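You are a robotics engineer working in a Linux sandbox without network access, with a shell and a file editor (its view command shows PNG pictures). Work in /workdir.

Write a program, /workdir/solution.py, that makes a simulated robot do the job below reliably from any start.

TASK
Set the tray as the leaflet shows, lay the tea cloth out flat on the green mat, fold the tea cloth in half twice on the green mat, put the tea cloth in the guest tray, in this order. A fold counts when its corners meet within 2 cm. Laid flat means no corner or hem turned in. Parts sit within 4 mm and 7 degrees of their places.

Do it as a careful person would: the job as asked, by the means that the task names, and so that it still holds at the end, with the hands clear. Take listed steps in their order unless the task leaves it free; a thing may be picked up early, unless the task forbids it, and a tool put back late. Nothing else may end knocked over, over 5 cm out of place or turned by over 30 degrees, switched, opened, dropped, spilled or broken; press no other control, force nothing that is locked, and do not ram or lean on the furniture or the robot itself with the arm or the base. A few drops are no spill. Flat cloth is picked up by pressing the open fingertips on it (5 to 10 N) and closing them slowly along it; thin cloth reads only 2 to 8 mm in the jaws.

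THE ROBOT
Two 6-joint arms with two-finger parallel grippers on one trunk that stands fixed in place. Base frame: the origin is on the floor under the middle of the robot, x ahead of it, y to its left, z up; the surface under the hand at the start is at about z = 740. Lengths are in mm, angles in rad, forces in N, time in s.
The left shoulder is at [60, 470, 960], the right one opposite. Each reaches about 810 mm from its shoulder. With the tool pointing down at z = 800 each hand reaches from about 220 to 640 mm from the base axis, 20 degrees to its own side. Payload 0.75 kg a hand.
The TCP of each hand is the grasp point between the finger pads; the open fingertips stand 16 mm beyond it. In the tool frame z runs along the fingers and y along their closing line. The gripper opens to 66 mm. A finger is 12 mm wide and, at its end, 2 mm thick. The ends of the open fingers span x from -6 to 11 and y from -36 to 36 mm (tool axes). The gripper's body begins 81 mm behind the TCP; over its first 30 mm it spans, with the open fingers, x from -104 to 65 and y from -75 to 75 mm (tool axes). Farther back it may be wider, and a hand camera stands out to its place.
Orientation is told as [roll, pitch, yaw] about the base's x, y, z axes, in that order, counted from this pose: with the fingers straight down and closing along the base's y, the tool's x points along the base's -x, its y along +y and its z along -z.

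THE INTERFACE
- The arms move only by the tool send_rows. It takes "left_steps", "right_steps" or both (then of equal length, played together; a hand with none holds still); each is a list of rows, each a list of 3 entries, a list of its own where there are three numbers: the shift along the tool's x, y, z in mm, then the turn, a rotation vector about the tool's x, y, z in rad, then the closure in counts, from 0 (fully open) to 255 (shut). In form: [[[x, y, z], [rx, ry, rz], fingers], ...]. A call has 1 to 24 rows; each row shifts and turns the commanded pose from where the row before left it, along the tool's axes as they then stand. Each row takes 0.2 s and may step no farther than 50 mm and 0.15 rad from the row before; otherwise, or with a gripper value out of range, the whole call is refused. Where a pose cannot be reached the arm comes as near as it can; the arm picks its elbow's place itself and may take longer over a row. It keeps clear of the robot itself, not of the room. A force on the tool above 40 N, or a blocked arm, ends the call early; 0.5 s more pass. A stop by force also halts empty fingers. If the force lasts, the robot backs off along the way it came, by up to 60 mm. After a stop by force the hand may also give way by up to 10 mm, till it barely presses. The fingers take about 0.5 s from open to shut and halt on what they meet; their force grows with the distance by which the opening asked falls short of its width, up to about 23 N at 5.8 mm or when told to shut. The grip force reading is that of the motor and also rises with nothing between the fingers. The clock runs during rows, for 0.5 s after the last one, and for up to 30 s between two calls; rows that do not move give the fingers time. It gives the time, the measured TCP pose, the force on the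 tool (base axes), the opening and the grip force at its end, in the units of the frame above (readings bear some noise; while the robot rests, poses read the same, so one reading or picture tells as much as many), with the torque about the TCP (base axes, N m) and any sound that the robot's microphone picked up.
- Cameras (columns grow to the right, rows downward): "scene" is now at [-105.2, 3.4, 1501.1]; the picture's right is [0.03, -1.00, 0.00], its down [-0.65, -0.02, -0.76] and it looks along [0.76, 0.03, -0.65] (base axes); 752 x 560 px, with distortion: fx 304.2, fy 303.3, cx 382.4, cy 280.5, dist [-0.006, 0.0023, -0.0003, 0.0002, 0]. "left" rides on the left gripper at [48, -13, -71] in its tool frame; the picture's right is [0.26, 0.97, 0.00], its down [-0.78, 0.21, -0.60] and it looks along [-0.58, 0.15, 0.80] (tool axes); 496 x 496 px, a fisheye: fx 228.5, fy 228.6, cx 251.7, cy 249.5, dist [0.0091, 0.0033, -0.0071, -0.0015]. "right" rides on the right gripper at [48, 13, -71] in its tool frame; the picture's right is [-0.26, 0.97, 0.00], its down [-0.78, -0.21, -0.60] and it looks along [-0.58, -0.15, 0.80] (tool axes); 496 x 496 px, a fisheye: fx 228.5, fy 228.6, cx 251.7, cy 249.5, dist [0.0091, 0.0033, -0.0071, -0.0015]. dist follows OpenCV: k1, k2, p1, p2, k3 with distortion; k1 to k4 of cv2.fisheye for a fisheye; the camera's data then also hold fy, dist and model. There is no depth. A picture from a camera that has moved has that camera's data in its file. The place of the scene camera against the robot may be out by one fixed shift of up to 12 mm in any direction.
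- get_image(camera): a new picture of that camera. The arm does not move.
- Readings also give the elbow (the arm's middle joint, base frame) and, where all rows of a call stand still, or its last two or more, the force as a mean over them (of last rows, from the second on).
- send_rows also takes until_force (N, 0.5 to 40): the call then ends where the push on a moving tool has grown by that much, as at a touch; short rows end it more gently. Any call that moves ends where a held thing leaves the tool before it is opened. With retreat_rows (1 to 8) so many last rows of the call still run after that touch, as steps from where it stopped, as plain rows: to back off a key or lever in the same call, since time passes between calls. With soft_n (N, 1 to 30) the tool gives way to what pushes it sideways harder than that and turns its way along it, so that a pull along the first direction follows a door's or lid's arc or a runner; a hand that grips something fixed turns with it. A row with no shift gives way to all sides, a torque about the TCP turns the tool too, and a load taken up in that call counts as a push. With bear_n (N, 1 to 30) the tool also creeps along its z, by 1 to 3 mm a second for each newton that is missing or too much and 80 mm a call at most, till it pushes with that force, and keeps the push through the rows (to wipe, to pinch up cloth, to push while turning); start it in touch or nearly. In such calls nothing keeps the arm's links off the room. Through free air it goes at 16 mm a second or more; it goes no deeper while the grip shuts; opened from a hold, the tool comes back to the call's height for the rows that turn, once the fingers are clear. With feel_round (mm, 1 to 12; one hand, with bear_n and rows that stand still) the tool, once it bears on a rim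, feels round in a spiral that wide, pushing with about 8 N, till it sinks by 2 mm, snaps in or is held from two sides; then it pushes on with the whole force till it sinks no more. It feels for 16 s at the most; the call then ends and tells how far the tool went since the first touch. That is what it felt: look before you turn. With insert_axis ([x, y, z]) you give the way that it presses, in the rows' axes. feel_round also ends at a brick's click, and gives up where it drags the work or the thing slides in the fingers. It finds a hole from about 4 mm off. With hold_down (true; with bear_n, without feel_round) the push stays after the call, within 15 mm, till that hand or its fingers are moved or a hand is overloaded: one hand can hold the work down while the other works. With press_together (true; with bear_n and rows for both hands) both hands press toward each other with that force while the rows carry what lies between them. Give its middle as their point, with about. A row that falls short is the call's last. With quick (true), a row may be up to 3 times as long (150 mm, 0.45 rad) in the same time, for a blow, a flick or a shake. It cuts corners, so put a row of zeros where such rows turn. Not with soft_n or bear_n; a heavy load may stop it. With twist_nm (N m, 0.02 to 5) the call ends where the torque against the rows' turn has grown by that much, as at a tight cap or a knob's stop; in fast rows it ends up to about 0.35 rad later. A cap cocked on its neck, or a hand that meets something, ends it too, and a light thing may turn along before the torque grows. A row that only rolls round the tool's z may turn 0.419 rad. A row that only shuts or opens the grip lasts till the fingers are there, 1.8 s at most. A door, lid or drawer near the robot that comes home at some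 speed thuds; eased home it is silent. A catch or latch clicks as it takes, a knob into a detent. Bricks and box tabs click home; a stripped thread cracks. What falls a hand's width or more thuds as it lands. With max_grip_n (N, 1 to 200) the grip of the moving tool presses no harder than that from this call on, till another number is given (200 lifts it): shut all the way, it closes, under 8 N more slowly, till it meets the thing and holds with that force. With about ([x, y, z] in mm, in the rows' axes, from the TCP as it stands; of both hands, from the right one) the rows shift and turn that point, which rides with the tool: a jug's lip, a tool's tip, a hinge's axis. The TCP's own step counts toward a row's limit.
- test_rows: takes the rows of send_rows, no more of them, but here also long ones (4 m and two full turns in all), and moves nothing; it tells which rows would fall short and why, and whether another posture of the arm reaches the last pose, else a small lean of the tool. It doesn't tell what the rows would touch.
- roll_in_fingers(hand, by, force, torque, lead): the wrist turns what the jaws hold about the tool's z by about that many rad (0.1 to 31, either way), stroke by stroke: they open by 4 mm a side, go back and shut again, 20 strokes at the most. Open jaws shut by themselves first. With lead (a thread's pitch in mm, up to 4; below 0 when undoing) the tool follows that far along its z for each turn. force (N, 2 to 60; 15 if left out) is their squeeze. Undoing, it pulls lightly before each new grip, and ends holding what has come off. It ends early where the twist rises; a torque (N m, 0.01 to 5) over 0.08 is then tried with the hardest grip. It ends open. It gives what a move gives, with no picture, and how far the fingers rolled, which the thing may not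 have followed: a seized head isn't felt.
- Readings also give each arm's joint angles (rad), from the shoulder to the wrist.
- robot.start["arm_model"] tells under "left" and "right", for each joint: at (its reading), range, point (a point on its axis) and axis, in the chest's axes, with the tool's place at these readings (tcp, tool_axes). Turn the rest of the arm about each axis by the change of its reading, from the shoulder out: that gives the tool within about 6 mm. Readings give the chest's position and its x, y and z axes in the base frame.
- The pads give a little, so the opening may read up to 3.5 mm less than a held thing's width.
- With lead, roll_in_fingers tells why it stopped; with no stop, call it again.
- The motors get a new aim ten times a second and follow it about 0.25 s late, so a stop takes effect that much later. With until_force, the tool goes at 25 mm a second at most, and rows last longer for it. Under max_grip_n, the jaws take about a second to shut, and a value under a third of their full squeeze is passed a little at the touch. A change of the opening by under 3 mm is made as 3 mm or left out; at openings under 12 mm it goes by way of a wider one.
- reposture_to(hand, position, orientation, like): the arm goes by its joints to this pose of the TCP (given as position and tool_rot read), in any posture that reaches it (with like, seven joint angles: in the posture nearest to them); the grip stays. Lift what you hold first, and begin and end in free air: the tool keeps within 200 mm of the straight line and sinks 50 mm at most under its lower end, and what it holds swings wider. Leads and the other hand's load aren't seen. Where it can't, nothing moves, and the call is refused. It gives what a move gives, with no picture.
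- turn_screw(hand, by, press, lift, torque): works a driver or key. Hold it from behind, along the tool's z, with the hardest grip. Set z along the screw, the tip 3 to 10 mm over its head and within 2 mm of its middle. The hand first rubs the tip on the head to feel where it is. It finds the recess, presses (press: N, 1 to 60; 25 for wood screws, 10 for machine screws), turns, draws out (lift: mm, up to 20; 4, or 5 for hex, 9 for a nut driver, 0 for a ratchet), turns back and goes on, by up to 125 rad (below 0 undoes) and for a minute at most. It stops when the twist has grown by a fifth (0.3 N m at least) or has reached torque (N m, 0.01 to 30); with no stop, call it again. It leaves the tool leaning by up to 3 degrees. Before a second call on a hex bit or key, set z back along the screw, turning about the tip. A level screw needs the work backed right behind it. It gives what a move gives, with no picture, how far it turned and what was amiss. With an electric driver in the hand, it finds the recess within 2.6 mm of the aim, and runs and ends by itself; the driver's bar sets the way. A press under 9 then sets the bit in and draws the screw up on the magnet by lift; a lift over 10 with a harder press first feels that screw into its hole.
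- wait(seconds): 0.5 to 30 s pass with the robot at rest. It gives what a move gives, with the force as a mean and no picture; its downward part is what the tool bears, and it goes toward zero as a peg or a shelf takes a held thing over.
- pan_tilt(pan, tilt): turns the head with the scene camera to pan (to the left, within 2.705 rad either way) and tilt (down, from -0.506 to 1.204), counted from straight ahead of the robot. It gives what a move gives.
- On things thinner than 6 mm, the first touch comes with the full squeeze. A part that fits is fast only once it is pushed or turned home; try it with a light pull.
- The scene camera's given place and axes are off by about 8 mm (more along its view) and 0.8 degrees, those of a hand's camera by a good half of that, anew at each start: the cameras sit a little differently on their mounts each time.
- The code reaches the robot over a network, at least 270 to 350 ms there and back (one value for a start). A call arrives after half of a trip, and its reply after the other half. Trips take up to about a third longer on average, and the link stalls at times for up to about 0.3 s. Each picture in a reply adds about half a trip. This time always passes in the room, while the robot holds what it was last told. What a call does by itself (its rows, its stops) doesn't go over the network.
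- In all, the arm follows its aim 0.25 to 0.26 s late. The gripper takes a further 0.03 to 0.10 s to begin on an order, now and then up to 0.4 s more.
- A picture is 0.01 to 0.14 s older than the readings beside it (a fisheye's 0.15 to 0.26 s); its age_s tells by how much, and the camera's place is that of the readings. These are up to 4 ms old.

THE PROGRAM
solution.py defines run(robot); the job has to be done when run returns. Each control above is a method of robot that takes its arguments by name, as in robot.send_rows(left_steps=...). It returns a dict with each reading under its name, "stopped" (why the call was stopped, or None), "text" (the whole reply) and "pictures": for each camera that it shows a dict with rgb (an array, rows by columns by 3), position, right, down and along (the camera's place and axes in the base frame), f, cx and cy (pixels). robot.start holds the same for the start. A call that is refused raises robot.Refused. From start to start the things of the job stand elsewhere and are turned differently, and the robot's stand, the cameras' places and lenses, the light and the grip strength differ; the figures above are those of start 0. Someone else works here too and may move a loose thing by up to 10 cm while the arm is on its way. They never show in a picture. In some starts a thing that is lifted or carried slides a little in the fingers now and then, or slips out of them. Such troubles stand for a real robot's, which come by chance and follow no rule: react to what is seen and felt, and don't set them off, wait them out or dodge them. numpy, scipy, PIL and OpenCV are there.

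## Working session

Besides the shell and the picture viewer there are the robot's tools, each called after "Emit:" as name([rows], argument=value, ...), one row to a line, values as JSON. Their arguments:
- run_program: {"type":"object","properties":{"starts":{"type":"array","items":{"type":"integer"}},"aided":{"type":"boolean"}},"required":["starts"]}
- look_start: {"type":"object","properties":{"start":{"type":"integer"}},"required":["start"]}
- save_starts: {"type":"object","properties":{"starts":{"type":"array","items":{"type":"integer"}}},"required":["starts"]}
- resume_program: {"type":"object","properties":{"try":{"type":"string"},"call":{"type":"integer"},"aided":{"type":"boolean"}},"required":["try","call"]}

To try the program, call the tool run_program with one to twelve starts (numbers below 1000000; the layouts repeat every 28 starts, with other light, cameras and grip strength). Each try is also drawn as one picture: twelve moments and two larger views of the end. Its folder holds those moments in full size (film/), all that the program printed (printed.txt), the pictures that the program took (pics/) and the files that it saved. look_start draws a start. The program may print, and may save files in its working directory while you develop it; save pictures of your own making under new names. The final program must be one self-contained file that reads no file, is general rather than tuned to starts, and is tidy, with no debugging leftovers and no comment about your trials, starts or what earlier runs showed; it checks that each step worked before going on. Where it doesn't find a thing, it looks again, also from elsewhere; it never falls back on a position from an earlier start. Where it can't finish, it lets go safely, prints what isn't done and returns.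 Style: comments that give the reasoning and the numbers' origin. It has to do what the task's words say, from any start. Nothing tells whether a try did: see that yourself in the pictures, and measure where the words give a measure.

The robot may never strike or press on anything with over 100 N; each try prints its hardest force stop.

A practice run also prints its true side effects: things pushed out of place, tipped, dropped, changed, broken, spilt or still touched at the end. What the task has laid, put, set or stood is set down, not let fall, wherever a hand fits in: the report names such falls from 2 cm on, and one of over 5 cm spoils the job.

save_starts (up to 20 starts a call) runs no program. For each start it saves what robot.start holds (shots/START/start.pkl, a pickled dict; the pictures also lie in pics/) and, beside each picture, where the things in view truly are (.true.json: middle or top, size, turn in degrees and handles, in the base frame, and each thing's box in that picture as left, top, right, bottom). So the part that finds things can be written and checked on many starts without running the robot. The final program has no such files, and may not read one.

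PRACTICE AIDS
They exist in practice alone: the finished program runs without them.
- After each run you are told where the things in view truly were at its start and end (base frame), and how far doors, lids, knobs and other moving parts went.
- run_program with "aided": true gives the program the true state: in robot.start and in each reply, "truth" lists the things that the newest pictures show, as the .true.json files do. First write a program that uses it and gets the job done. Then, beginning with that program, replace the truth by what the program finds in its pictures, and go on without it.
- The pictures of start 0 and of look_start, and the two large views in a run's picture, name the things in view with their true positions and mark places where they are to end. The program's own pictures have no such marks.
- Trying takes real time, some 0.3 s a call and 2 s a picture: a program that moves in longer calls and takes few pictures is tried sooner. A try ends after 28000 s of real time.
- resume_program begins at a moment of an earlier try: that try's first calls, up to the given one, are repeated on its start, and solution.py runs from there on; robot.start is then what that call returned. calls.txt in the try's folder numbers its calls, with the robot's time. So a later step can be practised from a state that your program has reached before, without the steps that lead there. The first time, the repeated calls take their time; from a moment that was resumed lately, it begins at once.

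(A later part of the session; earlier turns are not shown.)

```bash
cd /workdir && cat src/84_folding.py src/86_cloth.py
```

```text
# ----------------------------------------------------------------- folding
# A strip's or a packet's place has its x from the first crease to the hems. The crease
# lies toward the robot, so the strip runs from right to left.

HALF = CLOTH / 2
LOWEST_LEAN = 0.73      # leaning further, a gripper's body would meet the table
FOLD_GRIP = 49.0        # the cloth buckles in steps of a sixth of 100 mm; this takes three of them
FOLD_HANG = HALF - 16   # what hangs below the fingertips from a pinched fold line
FOLD_INSET = 17.0       # from an edge to the middle of the 12 mm wide fingertips
STRIP = np.array([HALF, CLOTH])
EDGE_GRIP, EDGE_DEPTH = 49.0, 41.0      # astride an edge: the opening, and how far in the inner finger stands
EDGE_FORCE = 10.0
END_HANG = CLOTH - EDGE_DEPTH           # what hangs below the fingertips from an end


def outline_of(place, size):
    """Points round a rectangle."""
    corners = rectangle(place, size)
    return np.linspace(corners, np.roll(corners, -1, 0), 6, endpoint=False).reshape(-1, 2)


class Folding(Spreading):

    # ---- the first fold
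    # Carried corner to corner, so stiff a cloth buckles into a Z. So the hands pinch the fold line
    # itself and lift it: both halves then hang side by side, equally long, and are laid down together.

    def fold_line(self, tips):
        """The pinches at the middles of the two side hems, whose ends are tips[hand], near one first."""
        poses = {}
        for hand, (near, far) in tips.items():
            inward = left_of(unit(far - near)) * -SIDE[hand]
            poses[hand] = self.touching(hand, (near + far) / 2 + FOLD_INSET * inward, bearing(inward), FOLD_GRIP)
        if not all(poses.values()):
            raise Trouble("there is no room to pinch the fold line")
        return poses

    def see_tips(self, tips, within):
        """Those corners anew, from each hand's own camera."""
        seen = {}
        for hand, ends in tips.items():
            shape = Shape.seen(self.arms.look(hand), ends.mean(0), 420.0, scale=0.7)
            corners = [shape and shape.nearest(end, within) for end in ends]
            if not all(corners):
                raise Trouble("a corner of the tea cloth is not where it was")
            seen[hand] = shape, np.array([corner.tip for corner in corners])
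        return seen

    def first_fold(self, shape):
        arms = self.arms
        tips = np.array([corner.tip for corner in shape.square()])
        tips = {"left": tips[[3, 2]], "right": tips[[0, 1]]}
        self.come_over({hand: arms.swung(hand, point + 120 * UP, axes) for hand, (point, axes) in self.fold_line(tips).items()}, FULL_OPEN)
        arms.grip(HANDS, [FULL_OPEN])
        seen = self.see_tips(tips, 20)
        poses = self.fold_line({hand: ends for hand, (_, ends) in seen.items()})
        for hand, (point, axes) in poses.items():      # the hem is seldom quite straight
            inward = heading(yaw_of(axes))
            poses[hand] = point + at((seen[hand][0].inside(point[:2], inward, FOLD_INSET) - point[:2]), 0.0), axes
        # A pinch that has taken one step of the cloth too many reads over 8 mm, and its fold would miss.
        if self.pinch(poses, FOLD_GRIP, within=1.8) or max(arms.opening.values()) > 5:
            self.unpinch(HANDS, FOLD_GRIP)
            raise Trouble("the fold line could not be pinched evenly")
        pair = Pair(self.arms, self.room, poses)
        turned = wrap(self.mat[2] + np.pi / 2 - pair.start[3])
        low, high = self.free_width()
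        # Leaning hands clear the robot's deck from x = 335 on.
        crease = np.array([max(335.0, self.mat[0] - MAT_SIZE[0] / 2 + 25),
                           np.clip(45.0, *sorted([min(low + HALF + 12, (low + high) / 2),
                                                  max(high - HALF - 12, (low + high) / 2)]))])

        def station(ahead, height):
            return pair.station(crease + ahead * heading(self.mat[2]), TABLE + height, turned)

        # Straight up first, so that both halves are drawn in alike. Then the hands lean back,
        # and the crease comes down flat instead of standing up between the fingers.
        pair.go([pair.station(pair.start[:2], TABLE + 165), station(FOLD_HANG + 50, 165), station(FOLD_HANG + 50, 175)], 12, (0, 0.6, 1.3))
        self.arms.grip(HANDS, [0] * 3)
        # The lower half lags behind by the bend under the fingers; a low drag draws it level.
        down = np.r_[laying(station(FOLD_HANG + 50, 0), station(30, 18), FOLD_HANG - 6), [station(22, 9), station(0, 8)]]
        pair.go(down, 10, np.interp(down[:, 2] - TABLE, (18, 60, 150), (LOWEST_LEAN, 1.0, 1.3)))
        self.slip_off(HANDS)

    def strip(self, shape):
        """The place of a cloth that lies neatly folded once; else None."""
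        place = shape.place + [0, 0, 0 if shape.size[0] < shape.size[1] else -np.pi / 2]
        place[2] = wrap(place[2] - np.pi / 4, np.pi) + np.pi / 4
        corners = [shape.nearest(point, 25) for point in rectangle(place, STRIP)]
        if not all(corners):
            return None
        # Hems that miss each other by 20 mm make the strip 20 mm longer or 10 mm wider.
        tips = local(place, [corner.tip for corner in corners])
        widths, lengths = tips[[1, 2], 0] - tips[[0, 3], 0], tips[[3, 2], 1] - tips[[0, 1], 1]
        self.measured = widths, lengths
        return place if (abs(widths - 149) < 13).all() and (abs(lengths - 300) < 17).all() else None

    # ---- the second fold
    # Two layers don't buckle alike in their middle. So the strip is turned to point at the robot,
    # and the hands lift it by its near end. They lay its free end down and bring the held end back
    # onto it; that way neither hand has to turn over.

    def turned_place(self):
        """Where the strip is to lie for that: with its crease toward the tray."""
        low, high = self.free_width()
        return np.array([np.clip(self.mat[0], 440.0, 460.0), np.clip(-15.0, low + 100, max(high - 115, low + 100)), np.pi / 2])

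    def turn_strip(self, place, goal):
        """Stroke it round with a hand near each end, on the side that goes ahead."""
        places = np.linspace(place, goal, 8)
        for step in places[1:-1]:       # the corners swing out, and have to pass the basket
            for _ in range(12):
                step[1] -= 5 * (self.room.beside("basket", outline_of(step, STRIP)).min() < 4)
        way = np.sign(goal[2] - place[2])
        for count, along, ahead, hands in product((8, 5), (118, 95, 70), (40, 20), (HANDS, HANDS[::-1])):
            # The fingers part a little on the way, to keep the strip taut.
            spread = np.linspace(along, along + 3, count)
            if self.stroke({hand: [world(step, [-s * way * ahead, s * y]) for step, y in zip(places, spread)]
                            for hand, s in zip(hands, (1, -1))}):
                return
        raise Trouble("there is no room to turn the strip")

    def pinch_edges(self, poses, inward, thickness):
        """Pinch layers of that thickness astride their edge. The inner finger stays and pins them, so
        they can't shift on each other; the outer one sweeps them up. For that it has to reach down to
        the mat, so the hands are rolled toward it."""
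        def rolled(pose, opening, height=0.0):
            roll = turn(at(-left_of(inward), 0.0) * thickness / max(opening, 20.0))
            return pose[0] + at((EDGE_GRIP - opening) / 2 * inward, height), roll @ pose[1]

        arms = self.arms
        self.come_over({hand: rolled(pose, EDGE_GRIP, 30.0) for hand, pose in poses.items()}, EDGE_GRIP)
        heights = self.bear_down({hand: rolled(pose, EDGE_GRIP) for hand, pose in poses.items()}, EDGE_FORCE)
        arms.move({hand: rolled(pose, 14.0, heights[hand]) for hand, pose in poses.items()}, 2.8, (EDGE_GRIP, 14.0), free=False)
        arms.grip(poses, [0, 0])
        poses = {hand: (rolled(pose, 14.0)[0], pose[1]) for hand, pose in poses.items()}
        arms.move({hand: (point + 20 * UP, axes) for hand, (point, axes) in poses.items()}, SLOW)
        return poses

    def end_poses(self, edges, yaw):
        """Both hands astride the strip's near end at edges[hand]. Back to back and tilted, they just clear each other."""
        inward = -left_of(heading(yaw))
        poses = {hand: self.touching(hand, edges[hand] + (EDGE_DEPTH - EDGE_GRIP / 2) * inward,
                                     yaw + np.pi * (hand == "right"), EDGE_GRIP, -0.32) for hand in HANDS}
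        if not all(poses.values()) or hands_apart(list(poses.values())) < 3:
            raise Trouble("there is no room to pinch the strip's end")
        return poses

    def pick_end(self, place):
        """Take the strip's near end with both hands. Returns their poses."""
        out, inward = heading(place[2]), -left_of(heading(place[2]))
        edges = {hand: world(place, [SIDE[hand] * (HALF / 2 - 20), HALF]) for hand in HANDS}
        seen = self.close_up(self.end_poses(edges, place[2]), 70.0, 180.0)
        if not all(seen.values()):
            raise Trouble("the strip's end is not where it was")
        for hand, shape in seen.items():
            side = shape.inside(edges[hand] + 25 * inward, -SIDE[hand] * out, 19.0)
            edges[hand] = shape.inside(side - 25 * inward, inward, 0.0)
        poses = self.pinch_edges(self.end_poses(edges, place[2]), inward, 2.2)
        # One layer, doubled by the pinch, reads about 2.2 mm.
        if self.arms.opening["left"] < 2.8 or not self.arms.holds("right"):
            raise Trouble("the strip's corners could not be gripped together")
        return poses

    def second_fold(self, place):
        arms = self.arms
        pair = Pair(arms, self.room, self.pick_end(place))
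        turned = wrap(np.pi / 2 - pair.start[3])
        goal = np.array([max(350.0, self.mat[0] - MAT_SIZE[0] / 2 + 25), self.turned_place()[1], 0.0])

        def station(foot, ahead, aside, height):
            return pair.station(world(foot, [ahead, aside]), TABLE + height, turned + foot[2])

        pair.go([pair.start + [30, 0, 130, 0, 0], pair.station([goal[0], pair.start[1]], TABLE + END_HANG + 45, turned),
                 station(goal, -80, ASIDE, END_HANG + 20)], 14)
        arms.grip(HANDS, [0] * 4)       # the swinging dies away
        # The layer that touches first would slide out past the other; a brush that goes aside, toward
        # the hems, holds it back.
        pair.go([station(goal, *way) for way in ((-58, 0.7 * ASIDE, END_HANG - 6), (-10, 0, END_HANG - 20), (55, 5, 0.82 * END_HANG),
                                                 (105, 0, 0.69 * END_HANG), (155, 0, 130))], 12)
        foot = self.see_foot(goal)
        shares = np.array([0.0, 0.22, 0.44, 0.6, 0.78, 0.89, 1.0])
        pair.go([station(foot, END_TAB + (HALF - 10 - END_TAB) * (1 - np.sin(share * np.pi / 2)), 0, 12 + 110 * np.cos(share * np.pi / 2))
                 for share in shares], SLOW, END_LEAN * shares)
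        self.slip_off(HANDS)
        return foot

    def see_foot(self, goal):
        """The middle of the strip's free end and its yaw, from the scene camera."""
        shape = Shape.seen(self.arms.look("scene"), goal[:2], 320.0, least_area=3000)
        if shape is None:
            raise Trouble("the strip's free end is not to be seen")
        right, left = (shape.outmost(np.array([-1, s]), goal[:2] + [0, s * HALF / 2], 80) for s in (-1, 1))
        if abs(norm(left - right) - HALF) > 30:
            raise Trouble("the strip's free end does not lie flat")
        return np.r_[(left + right) / 2, bearing(left - right) - np.pi / 2]


ASIDE = -55.0
END_TAB = 14.0
END_LEAN = 0.28


# ------------------------------------------------- the cloth from start to end

PACKET_GRIP = 52.0


class Cloth(Folding):

    def packet(self, shape, yaw):
        """The place of a cloth that lies neatly folded twice, turned by about yaw; else None."""
        place = np.r_[shape.place[:2], yaw + wrap(shape.place[2] - yaw, np.pi / 2)]
        self.measured = shape.size, shape.area / HALF ** 2
        return place if (abs(shape.size - 157) < 20).all() and shape.area > 0.85 * HALF ** 2 else None

    def in_tray(self, shape):
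        return (abs(local(self.tray, shape.outline) - COMPARTMENT) < COMPARTMENT_SIZE / 2 + 4).all()

    def into_tray(self, place):
        """Pinch the middle of the first crease, which closes all four layers, and draw the packet
        into the tray with that side ahead."""
        arms, out, yaw = self.arms, heading(place[2]), place[2] - np.pi / 2
        middle = world(place, [-HALF / 2, 0])
        pose = self.touching("right", middle + 16 * out, yaw, PACKET_GRIP, -0.2)
        near = pose and self.close_up({"right": pose}, 70.0, 180.0)["right"]
        pose = near and self.touching("right", near.inside(middle, out, 16), yaw, PACKET_GRIP, -0.2)
        if not pose:
            raise Trouble("there is no room to pinch the folded cloth")
        if self.pinch({"right": pose}, PACKET_GRIP, 25.0) or arms.opening["right"] < 2:
            raise Trouble("the folded cloth could not be pinched")
        start, box = pose[0][:2], np.r_[world(self.tray, COMPARTMENT), self.tray[2]]
        turned = wrap(box[2] - yaw - 1) + 1

        def station(xy, height, share, lean):
            axes = turn(at(lean * heading(box[2]), 0.0)) @ tool_axes(yaw + share * turned, -0.2 * (1 - share))
            pose = arms.swung("right", at(xy, TABLE + height), axes)
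            if not self.fits("right", pose, 14.0):
                raise Trouble("the way into the tray is not free")
            return pose

        before = world(box, [0, 140])
        arms.move({"right": [station(start + share * (before - start), height, turning, lean)
                             for share, height, turning, lean in CARRY]
                   + [station(world(box, [0, y]), height, 1, lean) for y, height, lean in STOW]}, 10)
        self.slip_off(["right"])
        return box[2] + np.pi / 2

    def fold_and_stow(self):
        """Each round looks at the cloth and takes the next step. A fold that has gone awry is
        opened again by laying the cloth out anew."""
        folds, yaw = 0, 0.0
        for _ in range(ROUNDS):
            try:
                shape = self.survey()
                packet = self.packet(shape, yaw) if folds == 2 else None
                strip = self.strip(shape) if folds else None
                if packet is not None and self.in_tray(shape):
                    return
                if packet is not None:
                    yaw = self.into_tray(packet)
                elif strip is None:
                    folds = 0
                    shape = self.spread()
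                    folds = 1
                    self.first_fold(shape)
                elif self.can_pick(strip):
                    yaw = self.second_fold(strip)[2]
                    folds = 2
                else:
                    self.slide_for_pick(strip)
            except Trouble as trouble:
                self.recover(trouble)
        raise Trouble("the tea cloth is not folded and in the tray")


ROUNDS = 16
CARRY = ((0.3, 35, 0.4, 0.0), (0.65, 45, 0.8, 0.2), (1.0, 55, 1.0, 0.45))
STOW = ((60, 60, 0.6), (-10, 45, 0.72), (-52, 24, 0.72))
```

```bash
cd /workdir && cat src/40_arms.py
```

```text
# ------------------------------------------------------------------ motion
# A joint comes to rest short of its aim by its friction, and the shoulder and elbow sag.
# Both were read off joint angles against commands and are added to the aim beforehand.

FRICTION = np.array([2.3, 12.5, 7.0, 2.5, 3.0, 2.5]) * 1e-3     # rad
TAKE_UP = np.array([2.0, 2.0, 5.0, 4.0, 4.0, 4.0]) * 1e-3       # travel over which it is added
STIFFNESS = 2.0                         # N per mm that the aim lies below a surface
FULL_OPEN = 66.0
FAST, STEADY, SLOW = 34.0, 20.0, 8.0    # mm a row
TRUNK_FRONT, TRUNK_SIDE = 183.0, 330.0  # the robot keeps its wrists out of this space
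TURN_ARM = 300.0                        # a turn of 1 rad counts as so many mm of path


def sag(hand, q):
    elbow, wrist = (norm((p - SHOULDER[hand])[:2]) for p in forward(hand, q)[2:])
    return np.array([0, 2.3e-5 * (elbow + 1.4 * wrist), 2.7e-5 * (wrist - elbow), 0, 0, 0])


def resampled(rows, at_these, given_at):
    return np.stack([np.interp(at_these, given_at, column) for column in rows.T], 1)


def between(a, b, share):
    """The pose that share of the way from pose a to pose b."""
    return a[0] + share * (b[0] - a[0]), a[1] @ turn(share * turn_of(a[1].T @ b[1]))


class Arms:
    """Both arms in the calibrated frame. A pose is (fingertips' middle, tool axes)."""

    def __init__(self, robot):
        self.robot = robot
        self.calibration = Calibration(np.zeros(3), np.zeros(3))
        self.q, self.opening, self.force = {}, {}, {}
        self._read(robot.start)
        self.aim = {hand: self.q[hand] - sag(hand, self.q[hand]) for hand in HANDS}
        self.closure = {hand: 0 for hand in HANDS}

    def _read(self, reply):
        self.reply = reply
        for hand in HANDS:
            axes = Rotation.from_euler("xyz", reply[hand + "_tool_rot"]).as_matrix() @ tool_axes(0.0)
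            q = inverse(hand, np.array(reply[hand + "_position"], float), axes)
            read = np.array(reply[hand + "_joint angles"])[[0, 1, 3, 4, 5, 6]] * JOINT_SIGN[hand]
            self.q[hand] = q if q is not None and abs(q - read).max() < 0.02 else read
            self.opening[hand] = reply[hand + "_grip_width"]
            self.force[hand] = np.array(reply.get(hand + "_mean force", reply[hand + "_contact_force"]))

    def pose(self, hand, q=None):
        position, axes = self.calibration.tool(hand, self.q[hand] if q is None else q)
        return position + axes @ TIP, axes

    def joints(self, hand, pose):
        return self.calibration.joints(hand, pose[0] - pose[1] @ TIP, pose[1])

    def look(self, camera):
        view = View(camera, self.robot.get_image(camera=camera)["pictures"][camera])
        view.opening = self.opening.get(camera)
        view.image *= self.calibration.gain.get(camera, 1)
        return self.calibration.place(view)

    def _send(self, aims, **options):
        """Play joint aims, one a row and hand. Returns whether a force that was asked for stopped it."""
        count = len(next(iter(aims.values())))
        size, first = int(np.ceil(count / np.ceil(count / 24))), 0
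        held = {hand: self.opening[hand] for hand in aims if self.holds(hand) and aims[hand][-1][1] == 255}
        while first < count:
            chunks = {hand: series[first:first + size] for hand, series in aims.items()}
            try:
                reply = self.robot.send_rows(**{hand + "_steps": self._rows(hand, chunks[hand]) for hand in aims}, **options)
            except self.robot.Refused as refusal:
                raise Trouble("a move was refused: %s" % refusal) from None
            self._read(reply)
            for hand in aims:
                self.aim[hand], self.closure[hand] = chunks[hand][-1]
            stopped = reply["stopped"]
            if stopped:
                for hand in aims:       # a stop sets the command to the measured pose
                    self.aim[hand] = self.q[hand].copy()
                if "as was asked" in stopped:
                    return True
                # Cloth that only brushes a pad counts as a thing that got lost, too.
                if "left the tool" not in stopped or any(self.opening[hand] < max(0.6, width - 12) for hand, width in held.items()):
                    raise Trouble("a move was " + stopped.split(";")[0])
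                first += max(int(re.search(r"row (\d+)", stopped)[1]) - 2, 1)
                continue
            short = re.findall(r"short by ([\d.]+) mm", reply["text"])
            if short:
                for hand in aims:       # the command now lies where the arm got to
                    self.aim[hand] = self.q[hand] - sag(hand, self.q[hand])
                if max(map(float, short)) > 12:
                    raise Trouble("an arm fell short of its aim")
            first += size
        return False

    def _rows(self, hand, aims):
        poses = [forward(hand, aim)[:2] for aim in [self.aim[hand]] + [aim for aim, _ in aims]]
        return [[((b[0] - a[0]) @ a[1]).round(3).tolist(), turn_of(a[1].T @ b[1]).round(5).tolist(), int(closure)]
                for a, b, (_, closure) in zip(poses, poses[1:], aims)]

    def holds(self, hand):
        return self.closure[hand] == 255 and self.opening[hand] > 0.6

    def _track(self, hand, poses, lengths, shares):
        """Joint angles now and at those shares of a chain of straight lines from the present pose."""
        chain = [self.pose(hand)] + poses
        ends = np.r_[0, np.cumsum(lengths)]
        track = [self.q[hand]]
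        for s in shares * ends[-1]:
            i = min(np.searchsorted(ends, s, "right"), len(poses)) - 1
            track.append(self.joints(hand, between(chain[i], chain[i + 1], (s - ends[i]) / lengths[i])))
        if track[-1] is None:
            raise Trouble("the %s hand can't reach %s" % (hand, poses[-1][0].round()))
        # Where the line leaves the arm's range, the joints go straight across the gap.
        known = [i for i, q in enumerate(track) if q is not None]
        return resampled(np.array([track[i] for i in known]), np.arange(len(track)), known)

    def _parts(self, hand, track, spin):
        """Into how many rows each step of a track has to be cut. A wrist that has to spin round
        swings the hand off its line, so it may do so only when empty and high up."""
        poses = [forward(hand, q)[:2] for q in track]
        jumps = abs(np.diff(track, axis=0)).max(1)
        if not spin and any(jump > 1.2 and (self.holds(hand) or pose[0][2] < 880) for jump, pose in zip(jumps, poses)):
            raise Trouble("a wrist would have to spin round on the way")
        return np.ceil([max(norm(b[0] - a[0]) / 41, norm(turn_of(a[1].T @ b[1])) / 0.125, jump / (0.1 if jump > 1.2 else 0.4), 1)
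                        for a, b, jump in zip(poses, poses[1:], jumps)])

    def _lengths(self, hand, poses):
        chain = [self.pose(hand)] + poses
        return [max(norm(b[0] - a[0]), TURN_ARM * norm(turn_of(a[1].T @ b[1])), 1e-3)
                for a, b in zip(chain, chain[1:])]

    def move(self, paths, speed=FAST, opening=None, free=True, spin=False, **options):
        """Move hands through poses: paths is {hand: pose or list of poses}. Paths with equally
        many poses keep step. opening is one width, or two between which it changes on the way.
        free says that the hands end clear of everything."""
        paths = {hand: path if isinstance(path, list) else [path] for hand, path in paths.items()}
        lengths = {hand: self._lengths(hand, path) for hand, path in paths.items()}
        if len({len(path) for path in paths.values()}) == 1:
            lengths = dict.fromkeys(paths, np.max(list(lengths.values()), 0))
        length = max(sum(legs) for legs in lengths.values())
        # Ease in and out, so that nothing swings and the joints end on their friction's edge.
        pace = np.ones(int(np.ceil(length / speed)))
        if length > 8:
            pace = np.r_[0.5, pace[1:], 0.55, 0.25]
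        shares = np.cumsum(pace) / pace.sum()
        tracks = {hand: self._track(hand, path, lengths[hand], shares) for hand, path in paths.items()}
        rows = np.r_[0, np.cumsum(np.max([self._parts(hand, track, spin) for hand, track in tracks.items()], 0))]
        shares = np.interp(np.arange(rows[-1]) + 1, rows, np.r_[0, shares])
        tracks = {hand: resampled(track, np.arange(rows[-1]) + 1, rows) for hand, track in tracks.items()}
        aims, leans = {}, {}
        for hand, track in tracks.items():
            closures = [self.closure[hand] if opening is None else
                        self.counts(np.interp(share, (0, 1), np.broadcast_to(opening, 2))) for share in shares]
            before = self.q[hand]
            lean = np.clip((self.aim[hand] + sag(hand, before) - before) / FRICTION, -1, 1)
            aims[hand], sure = [], np.zeros(6)
            for q, closure in zip(track, closures):
                lean = np.clip(lean + (q - before) / TAKE_UP, -1, 1)
                sure = np.where((q - before) * lean >= 0, sure + abs(q - before), 0)
                aims[hand].append((q - sag(hand, q) + lean * FRICTION, closure))
                before = q
            leans[hand] = lean, sure > 2 * TAKE_UP
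        gaps = [hands_apart([self.pose(hand, tracks[hand][i] if hand in tracks else None) for hand in HANDS])
                for i in range(len(shares))]
        if min(gaps) < min(-4.0, gaps[0] - 1):      # the model is some 15 mm too fat
            raise Crowded()
        stopped = self._send(aims, **options)
        if free and not stopped:
            # What a joint still lacks is a steady error of the aim; later moves make up for it.
            for hand, (lean, moved) in leans.items():
                resting = self.q[hand] - sag(hand, self.q[hand]) + lean * FRICTION
                self.aim[hand] = np.where(moved, resting, self.aim[hand])
        return stopped

    def centre(self, targets, offset=np.zeros(3), within=0.7):
        """Bring the fingertips, or a point at that offset from them in the tool's axes, over
        {hand: (x, y)}. Only the arm's foot and the wrist turn: they have little friction."""
        def spot(hand, q):
            position, axes = self.calibration.tool(hand, q)
            return (position + axes @ (TIP + offset))[:2]

        for _ in range(4):
            aims = {}
            for hand, target in targets.items():
                here = spot(hand, self.q[hand])
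                if norm(target[:2] - here) > within:
                    joints = np.eye(6)[[0, 4]]
                    levers = np.array([spot(hand, self.q[hand] + 1e-3 * j) - here for j in joints]) / 1e-3
                    change = np.linalg.solve(levers.T, target[:2] - here) @ joints
                    aims[hand] = [(self.aim[hand] + np.clip(1.1 * change, -0.03, 0.03), self.closure[hand])]
            if not aims:
                break
            self._send(aims)

    @staticmethod
    def counts(opening):
        return int(round(255 * (1 - np.clip(opening / FULL_OPEN, 0, 1))))

    def grip(self, hands, openings, **options):
        """Rows that stand still and take the fingers through these openings (mm)."""
        self._send({hand: [(self.aim[hand], self.counts(w)) for w in openings] for hand in hands}, **options)

    def glide(self, hands, openings):
        """The same at an even 0.2 s a row: a slight roll to and fro keeps rows from waiting."""
        roll = np.array([0, 0, 0, 0, 0, 0.002])
        aims = {hand: self.aim[hand] for hand in hands}
        self._send({hand: [(aims[hand] + i % 2 * roll, self.counts(w)) for i, w in enumerate(openings)] for hand in hands})

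    def press(self, hands, force):
        """With the fingertips on something, shift their aim until they push with about that force.
        Returns how far each aim was raised."""
        raised = dict.fromkeys(hands, 0.0)
        for _ in range(5):
            aims = {}
            for hand in hands:
                step = np.clip((self.force[hand][2] - force) / STIFFNESS, -4, 3)
                position, axes = forward(hand, self.aim[hand])[:2]
                aim = inverse(hand, position + step * UP, axes)
                if abs(step) > 1.2 and aim is not None:
                    aims[hand] = [(aim, self.closure[hand])]
                    raised[hand] += step
            if not aims:
                break
            self._send(aims)
        return raised

    def reaches(self, hand, pose):
        """Whether the pose leaves every joint room for corrections."""
        q = self.joints(hand, pose)
        if q is None or (q < JOINT_LOW + 0.09).any() or (q > JOINT_HIGH - 0.06).any():
            return False
        wrist = forward(hand, q)[3]
        return wrist[0] > TRUNK_FRONT or abs(wrist[1]) > TRUNK_SIDE

    def swung(self, hand, point, axes, least=0.0, most=1.3):
        """A pose at point: these axes with the fingers swung away from the shoulder (close by,
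        toward it) just as far as the reach needs. None if there is none."""
        outward = bearing(point - SHOULDER[hand])
        for tilt in sorted(np.arange(least - 0.6, most + 1e-6, 0.03), key=lambda tilt: abs(tilt - least)):
            pose = np.array(point, float), turn(tilt * np.array([np.sin(outward), -np.cos(outward), 0])) @ axes
            if self.reaches(hand, pose):
                return pose
        return None

    def reaching(self, hand, point, yaw=None, least=0.0, most=1.0):
        """The same from upright fingers."""
        yaw = bearing(point - SHOULDER[hand]) if yaw is None else yaw
        return self.swung(hand, point, tool_axes(yaw), least, most)

    def shift(self, hands, ways, speed):
        """Move hands through the offsets ways(tool axes) from where they are, as far as they reach."""
        paths = {}
        for hand in hands:
            point, axes = self.pose(hand)
            path = [self.swung(hand, point + way, axes) for way in ways(axes)]
            if any(path):
                paths[hand] = [pose for pose in path if pose]
        if paths:
            self.move(paths, speed)

    def parked(self, hand):
        """Beside the table's middle, where the hand hides nothing from the scene camera."""
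        return np.array([290.0, 640.0 * SIDE[hand], 985.0]), tool_axes(0.0)

    def park(self, hands=HANDS):
        paths = {}
        for hand in hands:
            position, axes = self.pose(hand)
            # Up first: at 900 the fingertips clear all that stands on the table.
            rise = self.swung(hand, at(position, 900.0), axes) if position[2] < 880 else None
            paths[hand] = ([rise] if rise else []) + [self.parked(hand)]
        # Hands that are in each other's way go one by one; where rising would meet, straight out.
        for order in ([hands], [hands[:1], hands[1:]], [hands[1:], hands[:1]]):
            for first in (0, -1):
                try:
                    for group in filter(None, order):
                        self.move({hand: paths[hand][first:] for hand in group}, spin=True)
                    return
                except Crowded:
                    pass
        raise Crowded()


def calibrate(arms):
    """Find mat and tray, and fit the errors of arms and cameras."""
    arms.park()
    for pan, tilt in ((0.0, 0.85), (0.0, 0.7), (0.25, 0.95), (-0.25, 0.95)):
        arms.robot.pan_tilt(pan=pan, tilt=tilt)
        arms.robot.wait(seconds=0.5)
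        scene = arms.look("scene")
        mat, tray = find_mat_and_tray(scene)
        if mat is not None and tray is not None:
            break
    else:
        raise Trouble("the green mat or the guest tray was not found")
    calibration = arms.calibration = Calibration(mat, tray)
    views = {"scene": [scene], "left": [], "right": []}
    # Each hand looks at the edges from places and turns that move every joint. Entries:
    # x from the mat's middle, y from it toward the hand's side, height, yaw inward, tilt.
    near_mat = [(-160, 40, 980, 0.2, 0.0), (-60, 20, 900, 0.9, 0.4), (-150, 0, 890, -0.1, 0.0)]
    aside = [(-130, 290, 960, 0.5, 0.0), (0, 270, 900, 0.8, 0.0), (-140, 250, 900, 0.0, 0.35)]
    for first in HANDS:
        for stations in zip(near_mat, aside):
            poses = {}
            for hand in HANDS:
                x, y, z, yaw, tilt = stations[hand != first]
                point = at(mat[:2] + [x, y * SIDE[hand]], z)
                point[0] = np.clip(point[0], 280, 430)      # short of the leaflet
                poses[hand] = arms.reaching(hand, point, -yaw * SIDE[hand], tilt)
            arms.move({hand: pose for hand, pose in poses.items() if pose})
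            arms.grip(HANDS, [FULL_OPEN])
            for hand in HANDS:
                views[hand].append(arms.look(hand))
    for series in views.values():
        calibration.balance(series)
        for view in series:
            calibration.add(view, ["mat", "tray"] + ["fingers"] * (view.name in HANDS))
    fitted = calibration.solve()
    for hand in HANDS:
        if fitted.get((hand, "mat"), 0) < 200 or fitted.get((hand, "fingers"), 0) < 100:
            raise Trouble("the %s hand's camera could not be calibrated" % hand)
    return fitted
```

```bash
cd /workdir && cat src/82_spreading.py src/50_room.py src/70_seeing_cloth.py
```

```text
class Spreading(ClothHands):
    """Gets the cloth out of its basket and flat on the mat. Each round looks at how it lies
    and does the one thing that helps most."""

    def spread(self, held=()):
        """Returns the flat cloth's outline. held are spots at which it was last held."""
        tried, strokes, lack = [], 0, np.inf
        for _ in range(36):
            shape = self.survey()
            corners = shape.square()
            try:
                if corners:
                    before, lack = lack, self.lack_of(shape, corners)
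                    # Strokes take out ripples. If they no longer help, only ripples may be left.
                    strokes += 1 if lack < 0.8 * before else 2
                    if lack > 1 and strokes < 10 and self.smooth(shape, corners):
                        continue
                    if lack < 1.6:
                        return shape
                strokes, lack = 0, np.inf
                on_basket = (self.room.beside("basket", shape.outline) < 8).mean()
                pair = None if on_basket > 0.3 else self.best_pair(shape, tried, held, hems_only=on_basket > 0.03)
                if pair:
                    held = self.hang_and_lay(*pair)
                elif on_basket > 0.85:
                    self.out_of_basket(shape, tried)
                else:
                    self.draw_out(shape, tried, on_basket > 0.03)
            except Trouble as trouble:
                self.recover(trouble)
        raise Trouble("the tea cloth would not lie flat")

    def recover(self, trouble):
        """After a slip or a stop: set down what is still held, and free the hands."""
        print("trying again:", trouble)
        poses = {hand: self.arms.pose(hand) for hand in HANDS if self.arms.holds(hand)}
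        if len(poses) == 2 or any(point[2] > TABLE + 60 for point, _ in poses.values()):
            with suppress(Trouble):
                self.set_down(poses)
        with suppress(Trouble):
            self.let_go(HANDS)

    def set_down(self, poses):
        """Lower what the hands hold as far as there is room, drawing it toward the mat's middle."""
        middle = np.mean([point for point, _ in poses.values()], 0)
        aside = np.array([self.mat[0] - 60, np.mean(self.free_width())]) - middle[:2]
        for height in np.arange(TABLE + 14, middle[2], 15.0):
            for share in (1.0, 0.5, 0.0):
                low = {hand: self.arms.swung(hand, at(point[:2] + share * aside, height),
                                             tool_axes(yaw_of(axes), CORNER_TILT), most=0.8)
                       for hand, (point, axes) in poses.items()}
                if all(self.fits(hand, pose, 32.0) for hand, pose in low.items()):
                    with suppress(Crowded):
                        return self.arms.move(low, 14)

    @staticmethod
    def repeats(tried, points):
        """How often these spots have been tried already."""
        return sum(np.shape(old) == np.shape(points) and norm(old - points).max() < 20 for old in tried)

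    # ---- onto the mat

    def out_of_basket(self, shape, tried):
        """Draw the cloth onto the mat by the smoother of its two corners on that side."""
        hand = "left"
        over = self.arms.reaching(hand, at(shape.place[:2], BASKET_FLOOR + 5))
        shape = over and self.close_up({hand: over}, 190.0, 340.0)[hand]
        if shape is None:
            raise Trouble("the tea cloth was not found in its basket")
        options = []
        box = rectangle(shape.place, shape.size)
        for corner, before, after in zip(box, np.roll(box, 1, 0), np.roll(box, -1, 0)):
            inward = unit(unit(before - corner) + unit(after - corner))
            spot = corner + 57 * inward
            # Blue hardly tells the stripes from the ground, so its changes are the shadows of folds.
            patch = corner + 45 * inward + np.mgrid[-12:13:2, -12:13:2].reshape(2, -1).T
            rough = np.log(shape.view.colours(at(patch, shape.z))[:, 2] + 5).std()
            # Facing outward, the hand can tilt toward the mat later.
            pose = at(spot, BASKET_FLOOR), tool_axes(bearing(-inward))
            if self.arms.reaches(hand, pose):
                options.append((rough + (inward[1] < 0) + 2 * self.repeats(tried, spot), pose, inward))
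        if not options:
            raise Trouble("the basket is out of reach")
        _, pose, inward = min(options, key=lambda option: option[0])
        tried.append(pose[0][:2])
        if self.pinch({hand: pose}, WIDE_GRIP - 4, lift=45.0):
            raise Trouble("the tea cloth could not be pinched in its basket")
        self.drag(hand, self.mat[:2] + [-20, -20], inward)

    def drag(self, hand, goal, inward):
        """Draw a held corner to goal, or as far as the hand reaches, with the cloth trailing."""
        point, axes = self.arms.pose(hand)
        way = goal - point[:2]
        axes = tool_axes(yaw_of(axes) + np.clip(wrap(bearing(-way) - bearing(inward)), -1.2, 1.2))
        for share in np.arange(1, 0.1, -0.05):
            end = point[:2] + share * way
            path = [self.arms.swung(hand, at(xy, z), axes)
                    for xy, z in ((end - 0.3 * share * way, max(point[2], TABLE + 15)), (end, TABLE + 12))]
            if all(path) and self.touching(hand, end, yaw_of(axes), 50.0):
                self.arms.move({hand: path}, 12)
                return self.unpinch([hand], 50.0)
        raise Trouble("there is no room to draw the tea cloth out")

    def draw_out(self, shape, tried, from_basket):
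        """Draw the cloth by one corner: away from the basket, or else toward the mat's far or near side."""
        options = []
        for corner in shape.corners:
            if from_basket:
                goal = self.mat[:2] + [40, -165]
            else:
                goal = np.array([self.mat[0] + 150 * np.sign(self.mat[0] - shape.place[0]), np.mean(self.free_width())])
            for hand in HANDS:
                for pose in self.corner_poses(hand, shape, corner)[:1]:
                    behind = (shape.place[:2] - corner.tip) @ unit(goal - shape.place[:2])
                    cost = behind + 40 * corner.angle + 0.3 * norm(goal - SHOULDER[hand][:2])
                    options.append((cost + 100 * self.repeats(tried, corner.tip), hand, corner, pose, goal))
        if not options:
            raise Trouble("no corner of the tea cloth is within reach")
        _, hand, corner, pose, goal = min(options, key=lambda option: option[0])
        tried.append(corner.tip)
        self.pinch_corners({hand: corner}, {hand: pose})
        self.drag(hand, goal, corner.inward)

    # ---- opening it by its own weight

    def best_pair(self, shape, tried, held, hems_only):
        """The two corners most likely to be the ends of one hem, by hand; the pinches there;
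        whether the cloth then trails away from the robot; and whether a hem was seen."""
        options = []
        for first in shape.corners:
            for second in shape.corners:
                line = first.tip - second.tip
                # Going counter-clockwise from first to second, the bulk of the cloth lies to the left.
                if norm(line) < 140 or (shape.outline.mean(0) - first.tip) @ left_of(line) > 0:
                    continue
                hem = shape.hem(first, second)
                # The weights are log odds, fitted to pictures of crumpled cloth with known corners.
                merit = sum(0.8 * abs(c.striped) + 1.6 * (c.angle < 1.75) - 0.7 * (c.angle > 2) for c in (first, second))
                merit += 0.7 * hem - max(norm(line) - CLOTH, 0) / 20 - max(CLOTH - 10 - norm(line), 0) / 100
                merit -= max(Shape.STEP * len(shape.edge(first, second)) - CLOTH - 20, 0) / 17
                # Weight opens only the folds that run across the hang, so the next hem is another.
                merit -= 2.5 * all(any(norm(c.tip - spot) < 75 for spot in held) for c in (first, second))
                merit -= 1.5 * self.repeats(tried, np.array([first.tip, second.tip]))
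                for away in (True, False):
                    across = unit(line)[1] * (1 if away else -1)
                    if across > -0.3 and (hem or not hems_only):
                        options.append((merit + 0.5 * away + 0.2 * across, first, second, away, hem))
        for _, first, second, away, hem in sorted(options, key=lambda option: -option[0])[:12]:
            corners = dict(zip(HANDS, (first, second) if away else (second, first)))
            lefts, rights = (self.corner_poses(hand, shape, corners[hand]) for hand in HANDS)
            for i, j in sorted(np.ndindex(len(lefts), len(rights)), key=sum):
                poses = {"left": lefts[i], "right": rights[j]}
                if hands_apart([lefts[i], rights[j]]) > 15 \
                        and self.hanging_route(Pair(self.arms, self.room, poses, upright=True), away, hem):
                    tried.append(np.array([first.tip, second.tip]))
                    return corners, poses, away, hem
        return None

    def hanging_route(self, pair, away, hem, squared=1.0):
        """The stations up into the air and those down onto the mat, or None if out of reach.
        squared is the share of the turn that would bring the hem in line with the mat. The cloth is laid the way round that it was picked up; otherwise the held hem tucks in."""
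        low, high = self.free_width()
        y = np.clip(0.0, *sorted([min(low + 185, (low + high) / 2), max(high - 185, (low + high) / 2)]))
        turned = squared * wrap(np.pi / 2 - pair.start[3])
        # The pinches sit 27 mm from the hem and gather 40 mm more; an unknown hold may hang longer.
        length = CLOTH - 67 if hem else CLOTH - 30
        middle, way = np.array([self.mat[0], y]), heading(pair.start[3] + turned - np.pi / 2) * (1 if away else -1)
        end = pair.station(middle - 130 * way, TABLE + 12, turned)
        for ahead in np.arange(190.0, 90.0, -15.0):
            start = pair.station(middle + ahead * way, TABLE + length + 60, turned)
            up = rising(pair.start, np.r_[(start[:2] + end[:2]) / 2, start[2:]])
            down = np.r_[[start], laying(start, end, length)]
            clear = self.room.beside("leaflet", start[:2] + np.array([[0, -150], [0, 150]])).min() > 15
            if clear and pair.paths(np.r_[up, down]):
                return up, down
        return None

    def hang_and_lay(self, corners, poses, away, hem):
        """Lift the cloth by two corners, so that it falls open, and lay it down again. Returns where they lie."""
        insets = self.pinch_corners(corners, poses)
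        pair = Pair(self.arms, self.room, {hand: self.arms.pose(hand) for hand in HANDS}, upright=True)
        route = next(filter(None, (self.hanging_route(pair, away, hem, squared) for squared in (1.0, 0.8, 0.6))), None)
        if route is None:
            raise Trouble("the tea cloth can't be lifted from where it is held")
        up, down = route
        pair.go(up, STEADY)
        # Each pinch has gathered the hem as far as its inner fingertip.
        taut = CLOTH - (sum(insets.values()) + CORNER_GRIP) / np.sqrt(2) if hem else 340.0
        if taut > pair.start[4] + 5:
            pair.go([np.r_[up[-1, :4], taut]], 5, until_force=7.0)
            down[:, 4] = norm(self.arms.pose("left")[0] - self.arms.pose("right")[0])
        pair.go(down[:2], 14)
        self.arms.grip(HANDS, [0] * 4)      # the swinging dies away
        pair.go(down[2:], 12)
        spots = [self.arms.pose(hand)[0][:2] for hand in HANDS]
        self.unpinch(HANDS, 50.0)
        return spots

    # ---- smoothing

    def goal_of(self, tips):
        """The place nearest to the present one at which the whole square is on the mat."""
        place = square_place(tips)
        low, high = self.free_width()
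        most = np.clip((high - low - CLOTH - 16) / CLOTH, 0.0, 0.12)
        yaw = self.mat[2] + np.clip(place[2] - self.mat[2], -most, most)
        half = CLOTH / 2 * (1 + abs(yaw - self.mat[2])) + 14
        room = max(MAT_SIZE[0] / 2 - half, 0), max((high - low) / 2 - half, 0)
        middle = np.array([self.mat[0], (low + high) / 2])
        return np.r_[middle + np.clip(place[:2] - middle, np.negative(room), room), yaw]

    def lack_of(self, shape, corners):
        """Below 1 if the cloth lies flat on the mat. Flat, the outline measures 97 % of the
        square, and its tips come within 8 mm of the square's; a turned-in hem takes 7 % or more."""
        tips = np.array([corner.tip for corner in corners])
        askew = norm(tips - rectangle(square_place(tips), (CLOTH, CLOTH))).max()
        astray = norm(rectangle(square_place(tips), (CLOTH, CLOTH)) - rectangle(self.goal_of(tips), (CLOTH, CLOTH))).max()
        blunt = max(corner.blunt for corner in corners)
        return max(askew / 8, astray / 11, (0.975 - shape.area / CLOTH ** 2) / 0.025, (blunt - 4) / 5)

    def smooth(self, shape, corners):
        """Stroke two spots on the outline outward to where they belong. Returns whether that could be done."""
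        tips = np.array([corner.tip for corner in corners])
        goal = self.goal_of(tips)
        shift = goal[:2] - tips.mean(0)
        outward = unit(rectangle(goal, (1, 1)) - goal[:2])
        ways = rectangle(goal, (CLOTH, CLOTH)) - tips
        # Cloth can be pulled but not pushed, and the soft joints give 4 mm.
        ways += outward * (4 + np.maximum(-(ways * outward).sum(1, keepdims=True), 0))
        starts = np.array([shape.inside(tip, -way, 20.0) for tip, way in zip(tips, outward)])
        options = []
        for left, right in ((3, 1), (2, 0), (3, 0), (2, 1)):
            diagonal = abs(left - right) == 2
            merit = norm(ways[[left, right]]).sum() * (1 if diagonal else 0.7)
            options.append((merit, {"left": (starts[left], ways[left]), "right": (starts[right], ways[right])}))
        for across in heading(square_place(tips)[2] + np.array([0, np.pi / 2])):
            # A ripple that runs out at two sides draws them in; it is pulled out where that shows most.
            ends = min(shape.chords(across), key=lambda ends: norm(ends[1] - ends[0]))
            lack = CLOTH - 3 - norm(ends[1] - ends[0])
            pulls = [(end - 20 * s * across, s * (lack / 2 + 4) * across) for end, s in zip(ends, (-1, 1))]
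            options += [(lack + 4, dict(zip(HANDS, order))) for order in (pulls[::-1], pulls)]
        if norm(shift) > 20:
            # It has to move as a whole: by the middle of the hem that goes ahead.
            middles = (tips + np.roll(tips, -1, 0)) / 2
            middle = middles[np.argmax(middles @ shift)]
            start = shape.inside(middle, unit(tips.mean(0) - middle), 20.0)
            options += [(3 * norm(shift) + SIDE[hand] * start[1] / 100, {hand: (start, 1.1 * shift)}) for hand in HANDS]
        return any(self.stroke({hand: [start, start + way] for hand, (start, way) in strokes.items()})
                   for _, strokes in sorted(options, key=lambda option: -option[0]))


# --------------------------------------------------------------- obstacles

BASKET_SIZE = np.array([180.0, 200.0])
BASKET_TOP = TABLE + 30.0
BASKET_FLOOR = TABLE + 5.0
LEAFLET_TOP = TABLE + 270.0
SPARE = {"basket": 7.0}     # known from the scene camera alone, and light enough to be swept away


# The gripper as boxes in its tool frame, from its silhouettes: the fingers' rails, the block
# on its stalk, the camera, the motor with the wrist.
HAND_BOXES = np.array([[[-38, -77, -112], [30, 77, -64]], [[-116, -30, -138], [-30, 30, -94]],
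                       [[28, -28, -112], [66, 28, -55]], [[-42, -42, -235], [46, 42, -110]]]) - TIP
HAND_BODY = np.concatenate([np.stack(np.meshgrid(*(np.linspace(a, b, 2 + int((b - a) / 24)) for a, b in box.T)), -1)
                           .reshape(-1, 3) for box in HAND_BOXES])


def hand_points(opening):
    """Points all over a hand in its tool axes, counted from the fingertips' middle. A finger
    widens from 12 x 2 mm at its end to about 44 x 42 mm at the body."""
    fingers = [[x - TIP[0], s * (opening / 2 + y), -back] for back in (0, 8, 16, 26, 38, 52, 68, 84)
               for x in (max(-1.5 - 0.38 * back, -22), 3.5, min(8.5 + 0.2 * back, 22))
               for y in (0, 2 + back / 2) for s in (-1, 1)]
    return np.concatenate([HAND_BODY, fingers])


def hands_apart(poses):
    """The gap between the two grippers at these poses."""
    if norm(poses[0][0] - poses[1][0]) > 450:
        return 100.0
    gaps = []
    for (position, axes), (other, other_axes) in (poses, poses[::-1]):
        points = ((position + hand_points(50.0) @ axes.T - other) @ other_axes)[:, None]
        beyond = np.maximum(HAND_BOXES[:, 0] - points, points - HAND_BOXES[:, 1])
        gaps.append((norm(np.maximum(beyond, 0)) + np.minimum(beyond.max(-1), 0)).min())
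    return min(*gaps, 100.0)


class Room:
    """What stands on the table, each thing as an upright box with rounded corners."""

    def __init__(self):
        self.things = {}
        self.put("deck", (-130, 0, 0), (600, 1600), 845.0)     # the robot's own, as the hand cameras show it

    def put(self, name, place, size, top, rounding=0.0):
        self.things[name] = np.array(place, float), np.array(size) / 2 - rounding, top, rounding

    def beside(self, name, points):
        """How far points lie outside a thing, seen from above."""
        if name not in self.things:
            return np.full(np.shape(points)[:-1], np.inf)
        place, half, _, rounding = self.things[name]
        beyond = abs(local(place, points)) - half
        return norm(np.maximum(beyond, 0)) + np.minimum(beyond.max(-1), 0) - rounding

    def distance(self, points, skip=()):
        """The least gap between any of the points and any thing."""
        return min((np.maximum(self.beside(name, points) - SPARE.get(name, 0), points[..., 2] - thing[2]).min()
                    for name, thing in self.things.items() if name not in skip), default=np.inf)

    def clearance(self, pose, opening, skip=()):
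        """The gap that a hand leaves to the things, and its body to the table."""
        points = pose[0] + hand_points(opening) @ pose[1].T
        return min(self.distance(points, skip), points[:len(HAND_BODY), 2].min() - TABLE)

    def lift(self, points, skip=()):
        """How far points have to rise to pass 10 mm over all that lies within 12 mm of them."""
        return max(np.where(self.beside(name, points) < 12 + SPARE.get(name, 0), thing[2] + 10 - points[:, 2], 0).max()
                   for name, thing in self.things.items() if name not in skip)

    def find_basket(self, scene, tray):
        """By its size. Cloth in it hides stretches of the rim, so it is also tried with the cloth."""
        plan = Plan(scene, (480, 100), (560, 1100), BASKET_TOP - 5, 2.0)
        elsewhere = (abs(local(tray, plan.grid)) < TRAY_SIZE / 2 + 30).all(-1) | (self.beside("leaflet", plan.grid) < 0)
        bamboo = opened(is_bamboo(plan.image) & ~elsewhere, 2)
        for mask in (bamboo, closed(bamboo | cloth_mask(plan), 3)):
            for outline in plan.blobs(mask, 1500):
                place, size = box_of(outline)
                within = (abs(local(place, plan.grid)) < size / 2).all(-1)
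                if (abs(np.sort(size) - BASKET_SIZE) < 22).all() and bamboo[within].mean() > 0.05:
                    self.put("basket", place, np.maximum(size, BASKET_SIZE[np.argsort(size)]), BASKET_TOP, 25.0)
                    return

    def find_leaflet(self, scene, mat):
        """The leaflet leans back from its foot, which is the near border of the big pale patch."""
        plan = Plan(scene, mat[:2] + [290, 0], (320, 900), TABLE, 2.0)
        for outline in plan.blobs(opened(is_pale(plan.image), 3), 15000)[:1]:
            ys = np.unique(outline[:, 1])
            xs = np.array([outline[outline[:, 1] == y, 0].min() for y in ys])
            half = len(ys) // 2
            slope = np.median((xs[half:2 * half] - xs[:half]) / (ys[half:2 * half] - ys[:half]))
            foot = np.median(xs - slope * ys)
            ends = np.percentile(ys[abs(xs - slope * ys - foot) < 12], [0, 100])
            place = np.array([foot + slope * ends.mean(), ends.mean(), -np.arctan(slope)])
            self.put("leaflet", np.r_[world(place, [90, 0]), place[2]], (180, np.ptp(ends) + 10), LEAFLET_TOP)


# -------------------------------------------------------- seeing the cloth

CLOTH = 300.0                       # the side of the square tea cloth
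STRIPES = np.array([1, 3, 5]) / 6   # where its white stripes meet two of its hems


def cloth_mask(plan):
    """The blue parts and the stripes and sheen between them."""
    blue = opened(is_blue(plan.image), 3)
    beside = cv2.distanceTransform(np.uint8(~blue), cv2.DIST_L2, 3) < 7 / plan.scale
    return opened(closed(closed(blue, int(11 / plan.scale) | 1) | (beside & is_pale(plan.image, -0.17)), int(9 / plan.scale) | 1), 3)


class Corner:
    """A tip of an outline: where it is, its angle, and which way the cloth lies from it."""

    def __init__(self, outline, index):
        self.index, self.point = index, outline[index]
        arms = [outline[(index + s * np.arange(4, 17)) % len(outline)] for s in (-1, 1)]
        self.back, self.ahead = (unit(arm[-5:].mean(0) - arm[:5].mean(0)) for arm in arms)
        self.angle = (bearing(self.back) - bearing(self.ahead)) % (2 * np.pi)
        self.inward = heading(bearing(self.ahead) + self.angle / 2)
        # Blur rounds a tip off, and a turned-in tip is missing altogether: the gap between
        # the outline and the point where its two edges would meet tells which.
        a, b = (arm.mean(0) for arm in arms)
        along = np.linalg.lstsq(np.stack([self.back, -self.ahead], 1), b - a, rcond=None)[0][0]
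        self.tip = a + along * self.back
        self.blunt = norm(outline - self.tip).min()
        if self.blunt > 6:
            self.tip = self.point


class Shape:
    """The cloth's outline on a level plane, counter-clockwise in steps of 2 mm."""
    STEP = 2.0

    def __init__(self, view, outline, z):
        self.view, self.z = view, z
        if cv2.contourArea(np.float32(outline), oriented=True) < 0:
            outline = outline[::-1]
        outline = sum(np.roll(outline, k, 0) for k in range(-2, 3)) / 5
        ring = np.concatenate([outline, outline[:1]])
        run = np.r_[0, np.cumsum(norm(np.diff(ring, axis=0)))]
        self.outline = np.stack([np.interp(np.arange(0, run[-1], self.STEP), run, c) for c in ring.T], 1)
        self.area = area(self.outline)
        self.place, self.size = box_of(self.outline)
        back, ahead = (np.roll(self.outline, k, 0) - self.outline for k in (11, -11))
        angle = (bearing(back) - bearing(ahead)) % (2 * np.pi)
        sharpest = angle <= np.min([np.roll(angle, k) for k in range(-10, 11)], 0)
        self.corners = [Corner(self.outline, i) for i in np.flatnonzero(sharpest & (angle < 2.45))]
        for corner in self.corners:
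            self._judge(corner)

    @classmethod
    def seen(cls, view, centre, size, z=TABLE + 2, scale=1.0, least_area=6000):
        plan = Plan(view, centre, size, z, scale)
        found = plan.blobs(cloth_mask(plan), least_area)
        return cls(view, found[0], z) if found else None

    def depth(self, points):
        """How far inside the outline points lie; negative outside."""
        ring = np.float32(self.outline)
        points = np.asarray(points, float)
        found = [cv2.pointPolygonTest(ring, tuple(p), True) for p in points.reshape(-1, 2)]
        return np.reshape(found, points.shape[:-1])

    def edge(self, first, second):
        """The outline from one corner on to another."""
        count = (second.index - first.index) % len(self.outline)
        return np.roll(self.outline, -first.index, 0)[:count + 1]

    def _stripes(self, corner, way):
        """How far from a corner white stripes meet the outline, going on (1) or back (-1)."""
        steps = np.arange(9, 50)
        rim = self.outline[(corner.index + way * steps) % len(self.outline)]
        along = unit(np.roll(self.outline, -4, 0) - np.roll(self.outline, 4, 0))
        inward = left_of(along[(corner.index + way * steps) % len(self.outline)])
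        red = np.mean([self.view.colours(at(rim + depth * inward, self.z))[:, 0] for depth in (10, 13, 16)], 0)
        # A stripe gives back about three times the red of the blue ground; sheen up to 1.5 times.
        peaks = (red > 1.6 * np.percentile(red, 40)) & (red >= np.roll(red, 1)) & (red >= np.roll(red, -1))
        return norm(rim[peaks] - corner.tip)

    def _judge(self, corner):
        """At a real corner a stripe meets one of the two hems a sixth of the side away, and none
        meets the other. striped says which (1 ahead, -1 back); it is 0 at the end of a fold."""
        corner.striped = 0
        if 0.9 < corner.angle < 2.0:
            ahead, back = self._stripes(corner, 1), self._stripes(corner, -1)
            for way, these, others in ((1, ahead, back), (-1, back, ahead)):
                if len(these) and (abs(these - STRIPES[0] * CLOTH) < 13).all() and not (others < 75).any():
                    corner.striped = way

    def hem(self, first, second):
        """Whether the outline from one corner to the next could be one whole hem."""
        length = self.STEP * (len(self.edge(first, second)) - 1)
        return 0.8 * CLOTH < length < 1.1 * CLOTH and norm(first.tip - second.tip) > 0.85 * length

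    def nearest(self, point, within=np.inf):
        """The corner nearest to a point; None if there is none so near."""
        near = [corner for corner in self.corners if norm(corner.tip - point) < within]
        return min(near, key=lambda corner: norm(corner.tip - point), default=None)

    def outmost(self, way, point, within):
        """The outline's farthest point along `way` among those near point."""
        near = self.outline[norm(self.outline - point) < within]
        if not len(near):
            raise Trouble("the tea cloth is not where it should be")
        return near[np.argmax(near @ way)]

    def inside(self, point, way, depth):
        """The spot on the line through point along `way` where it has entered the cloth by depth."""
        line = point + np.arange(-40.0, 60.0)[:, None] * way
        return line[np.argmax(self.depth(line) > 0)] + depth * way

    def chords(self, across):
        """Cuts through the outline along `across`, clear of its two sides: their ends, (n, 2, 2)."""
        s, t = self.outline @ across, self.outline @ left_of(across)
        stations = np.linspace(t.min() + 30, t.max() - 30, 12)
        ends = np.array([[s[near].min(), s[near].max()] for near in abs(t - stations[:, None]) < self.STEP])
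        return ends[..., None] * across + stations[:, None, None] * left_of(across)

    def square(self):
        """The four corners, counter-clockwise from the near right, if the cloth lies open with
        no more than ripples in it; else None."""
        corners = [self.nearest(point, 60) for point in rectangle(self.place, self.size)]
        if all(corners) and self.area > 0.75 * CLOTH ** 2 and all(
                first.angle < 2.0 and self.hem(first, second) for first, second in zip(corners, corners[1:] + corners)):
            return corners
        return None


def square_place(tips):
    """The place (x, y, yaw) of the square that fits four tips best."""
    centre, model = tips.mean(0), rectangle(np.zeros(3), (1, 1))
    return np.r_[centre, np.arctan2((left_of(model) * (tips - centre)).sum(), (model * (tips - centre)).sum())]
```

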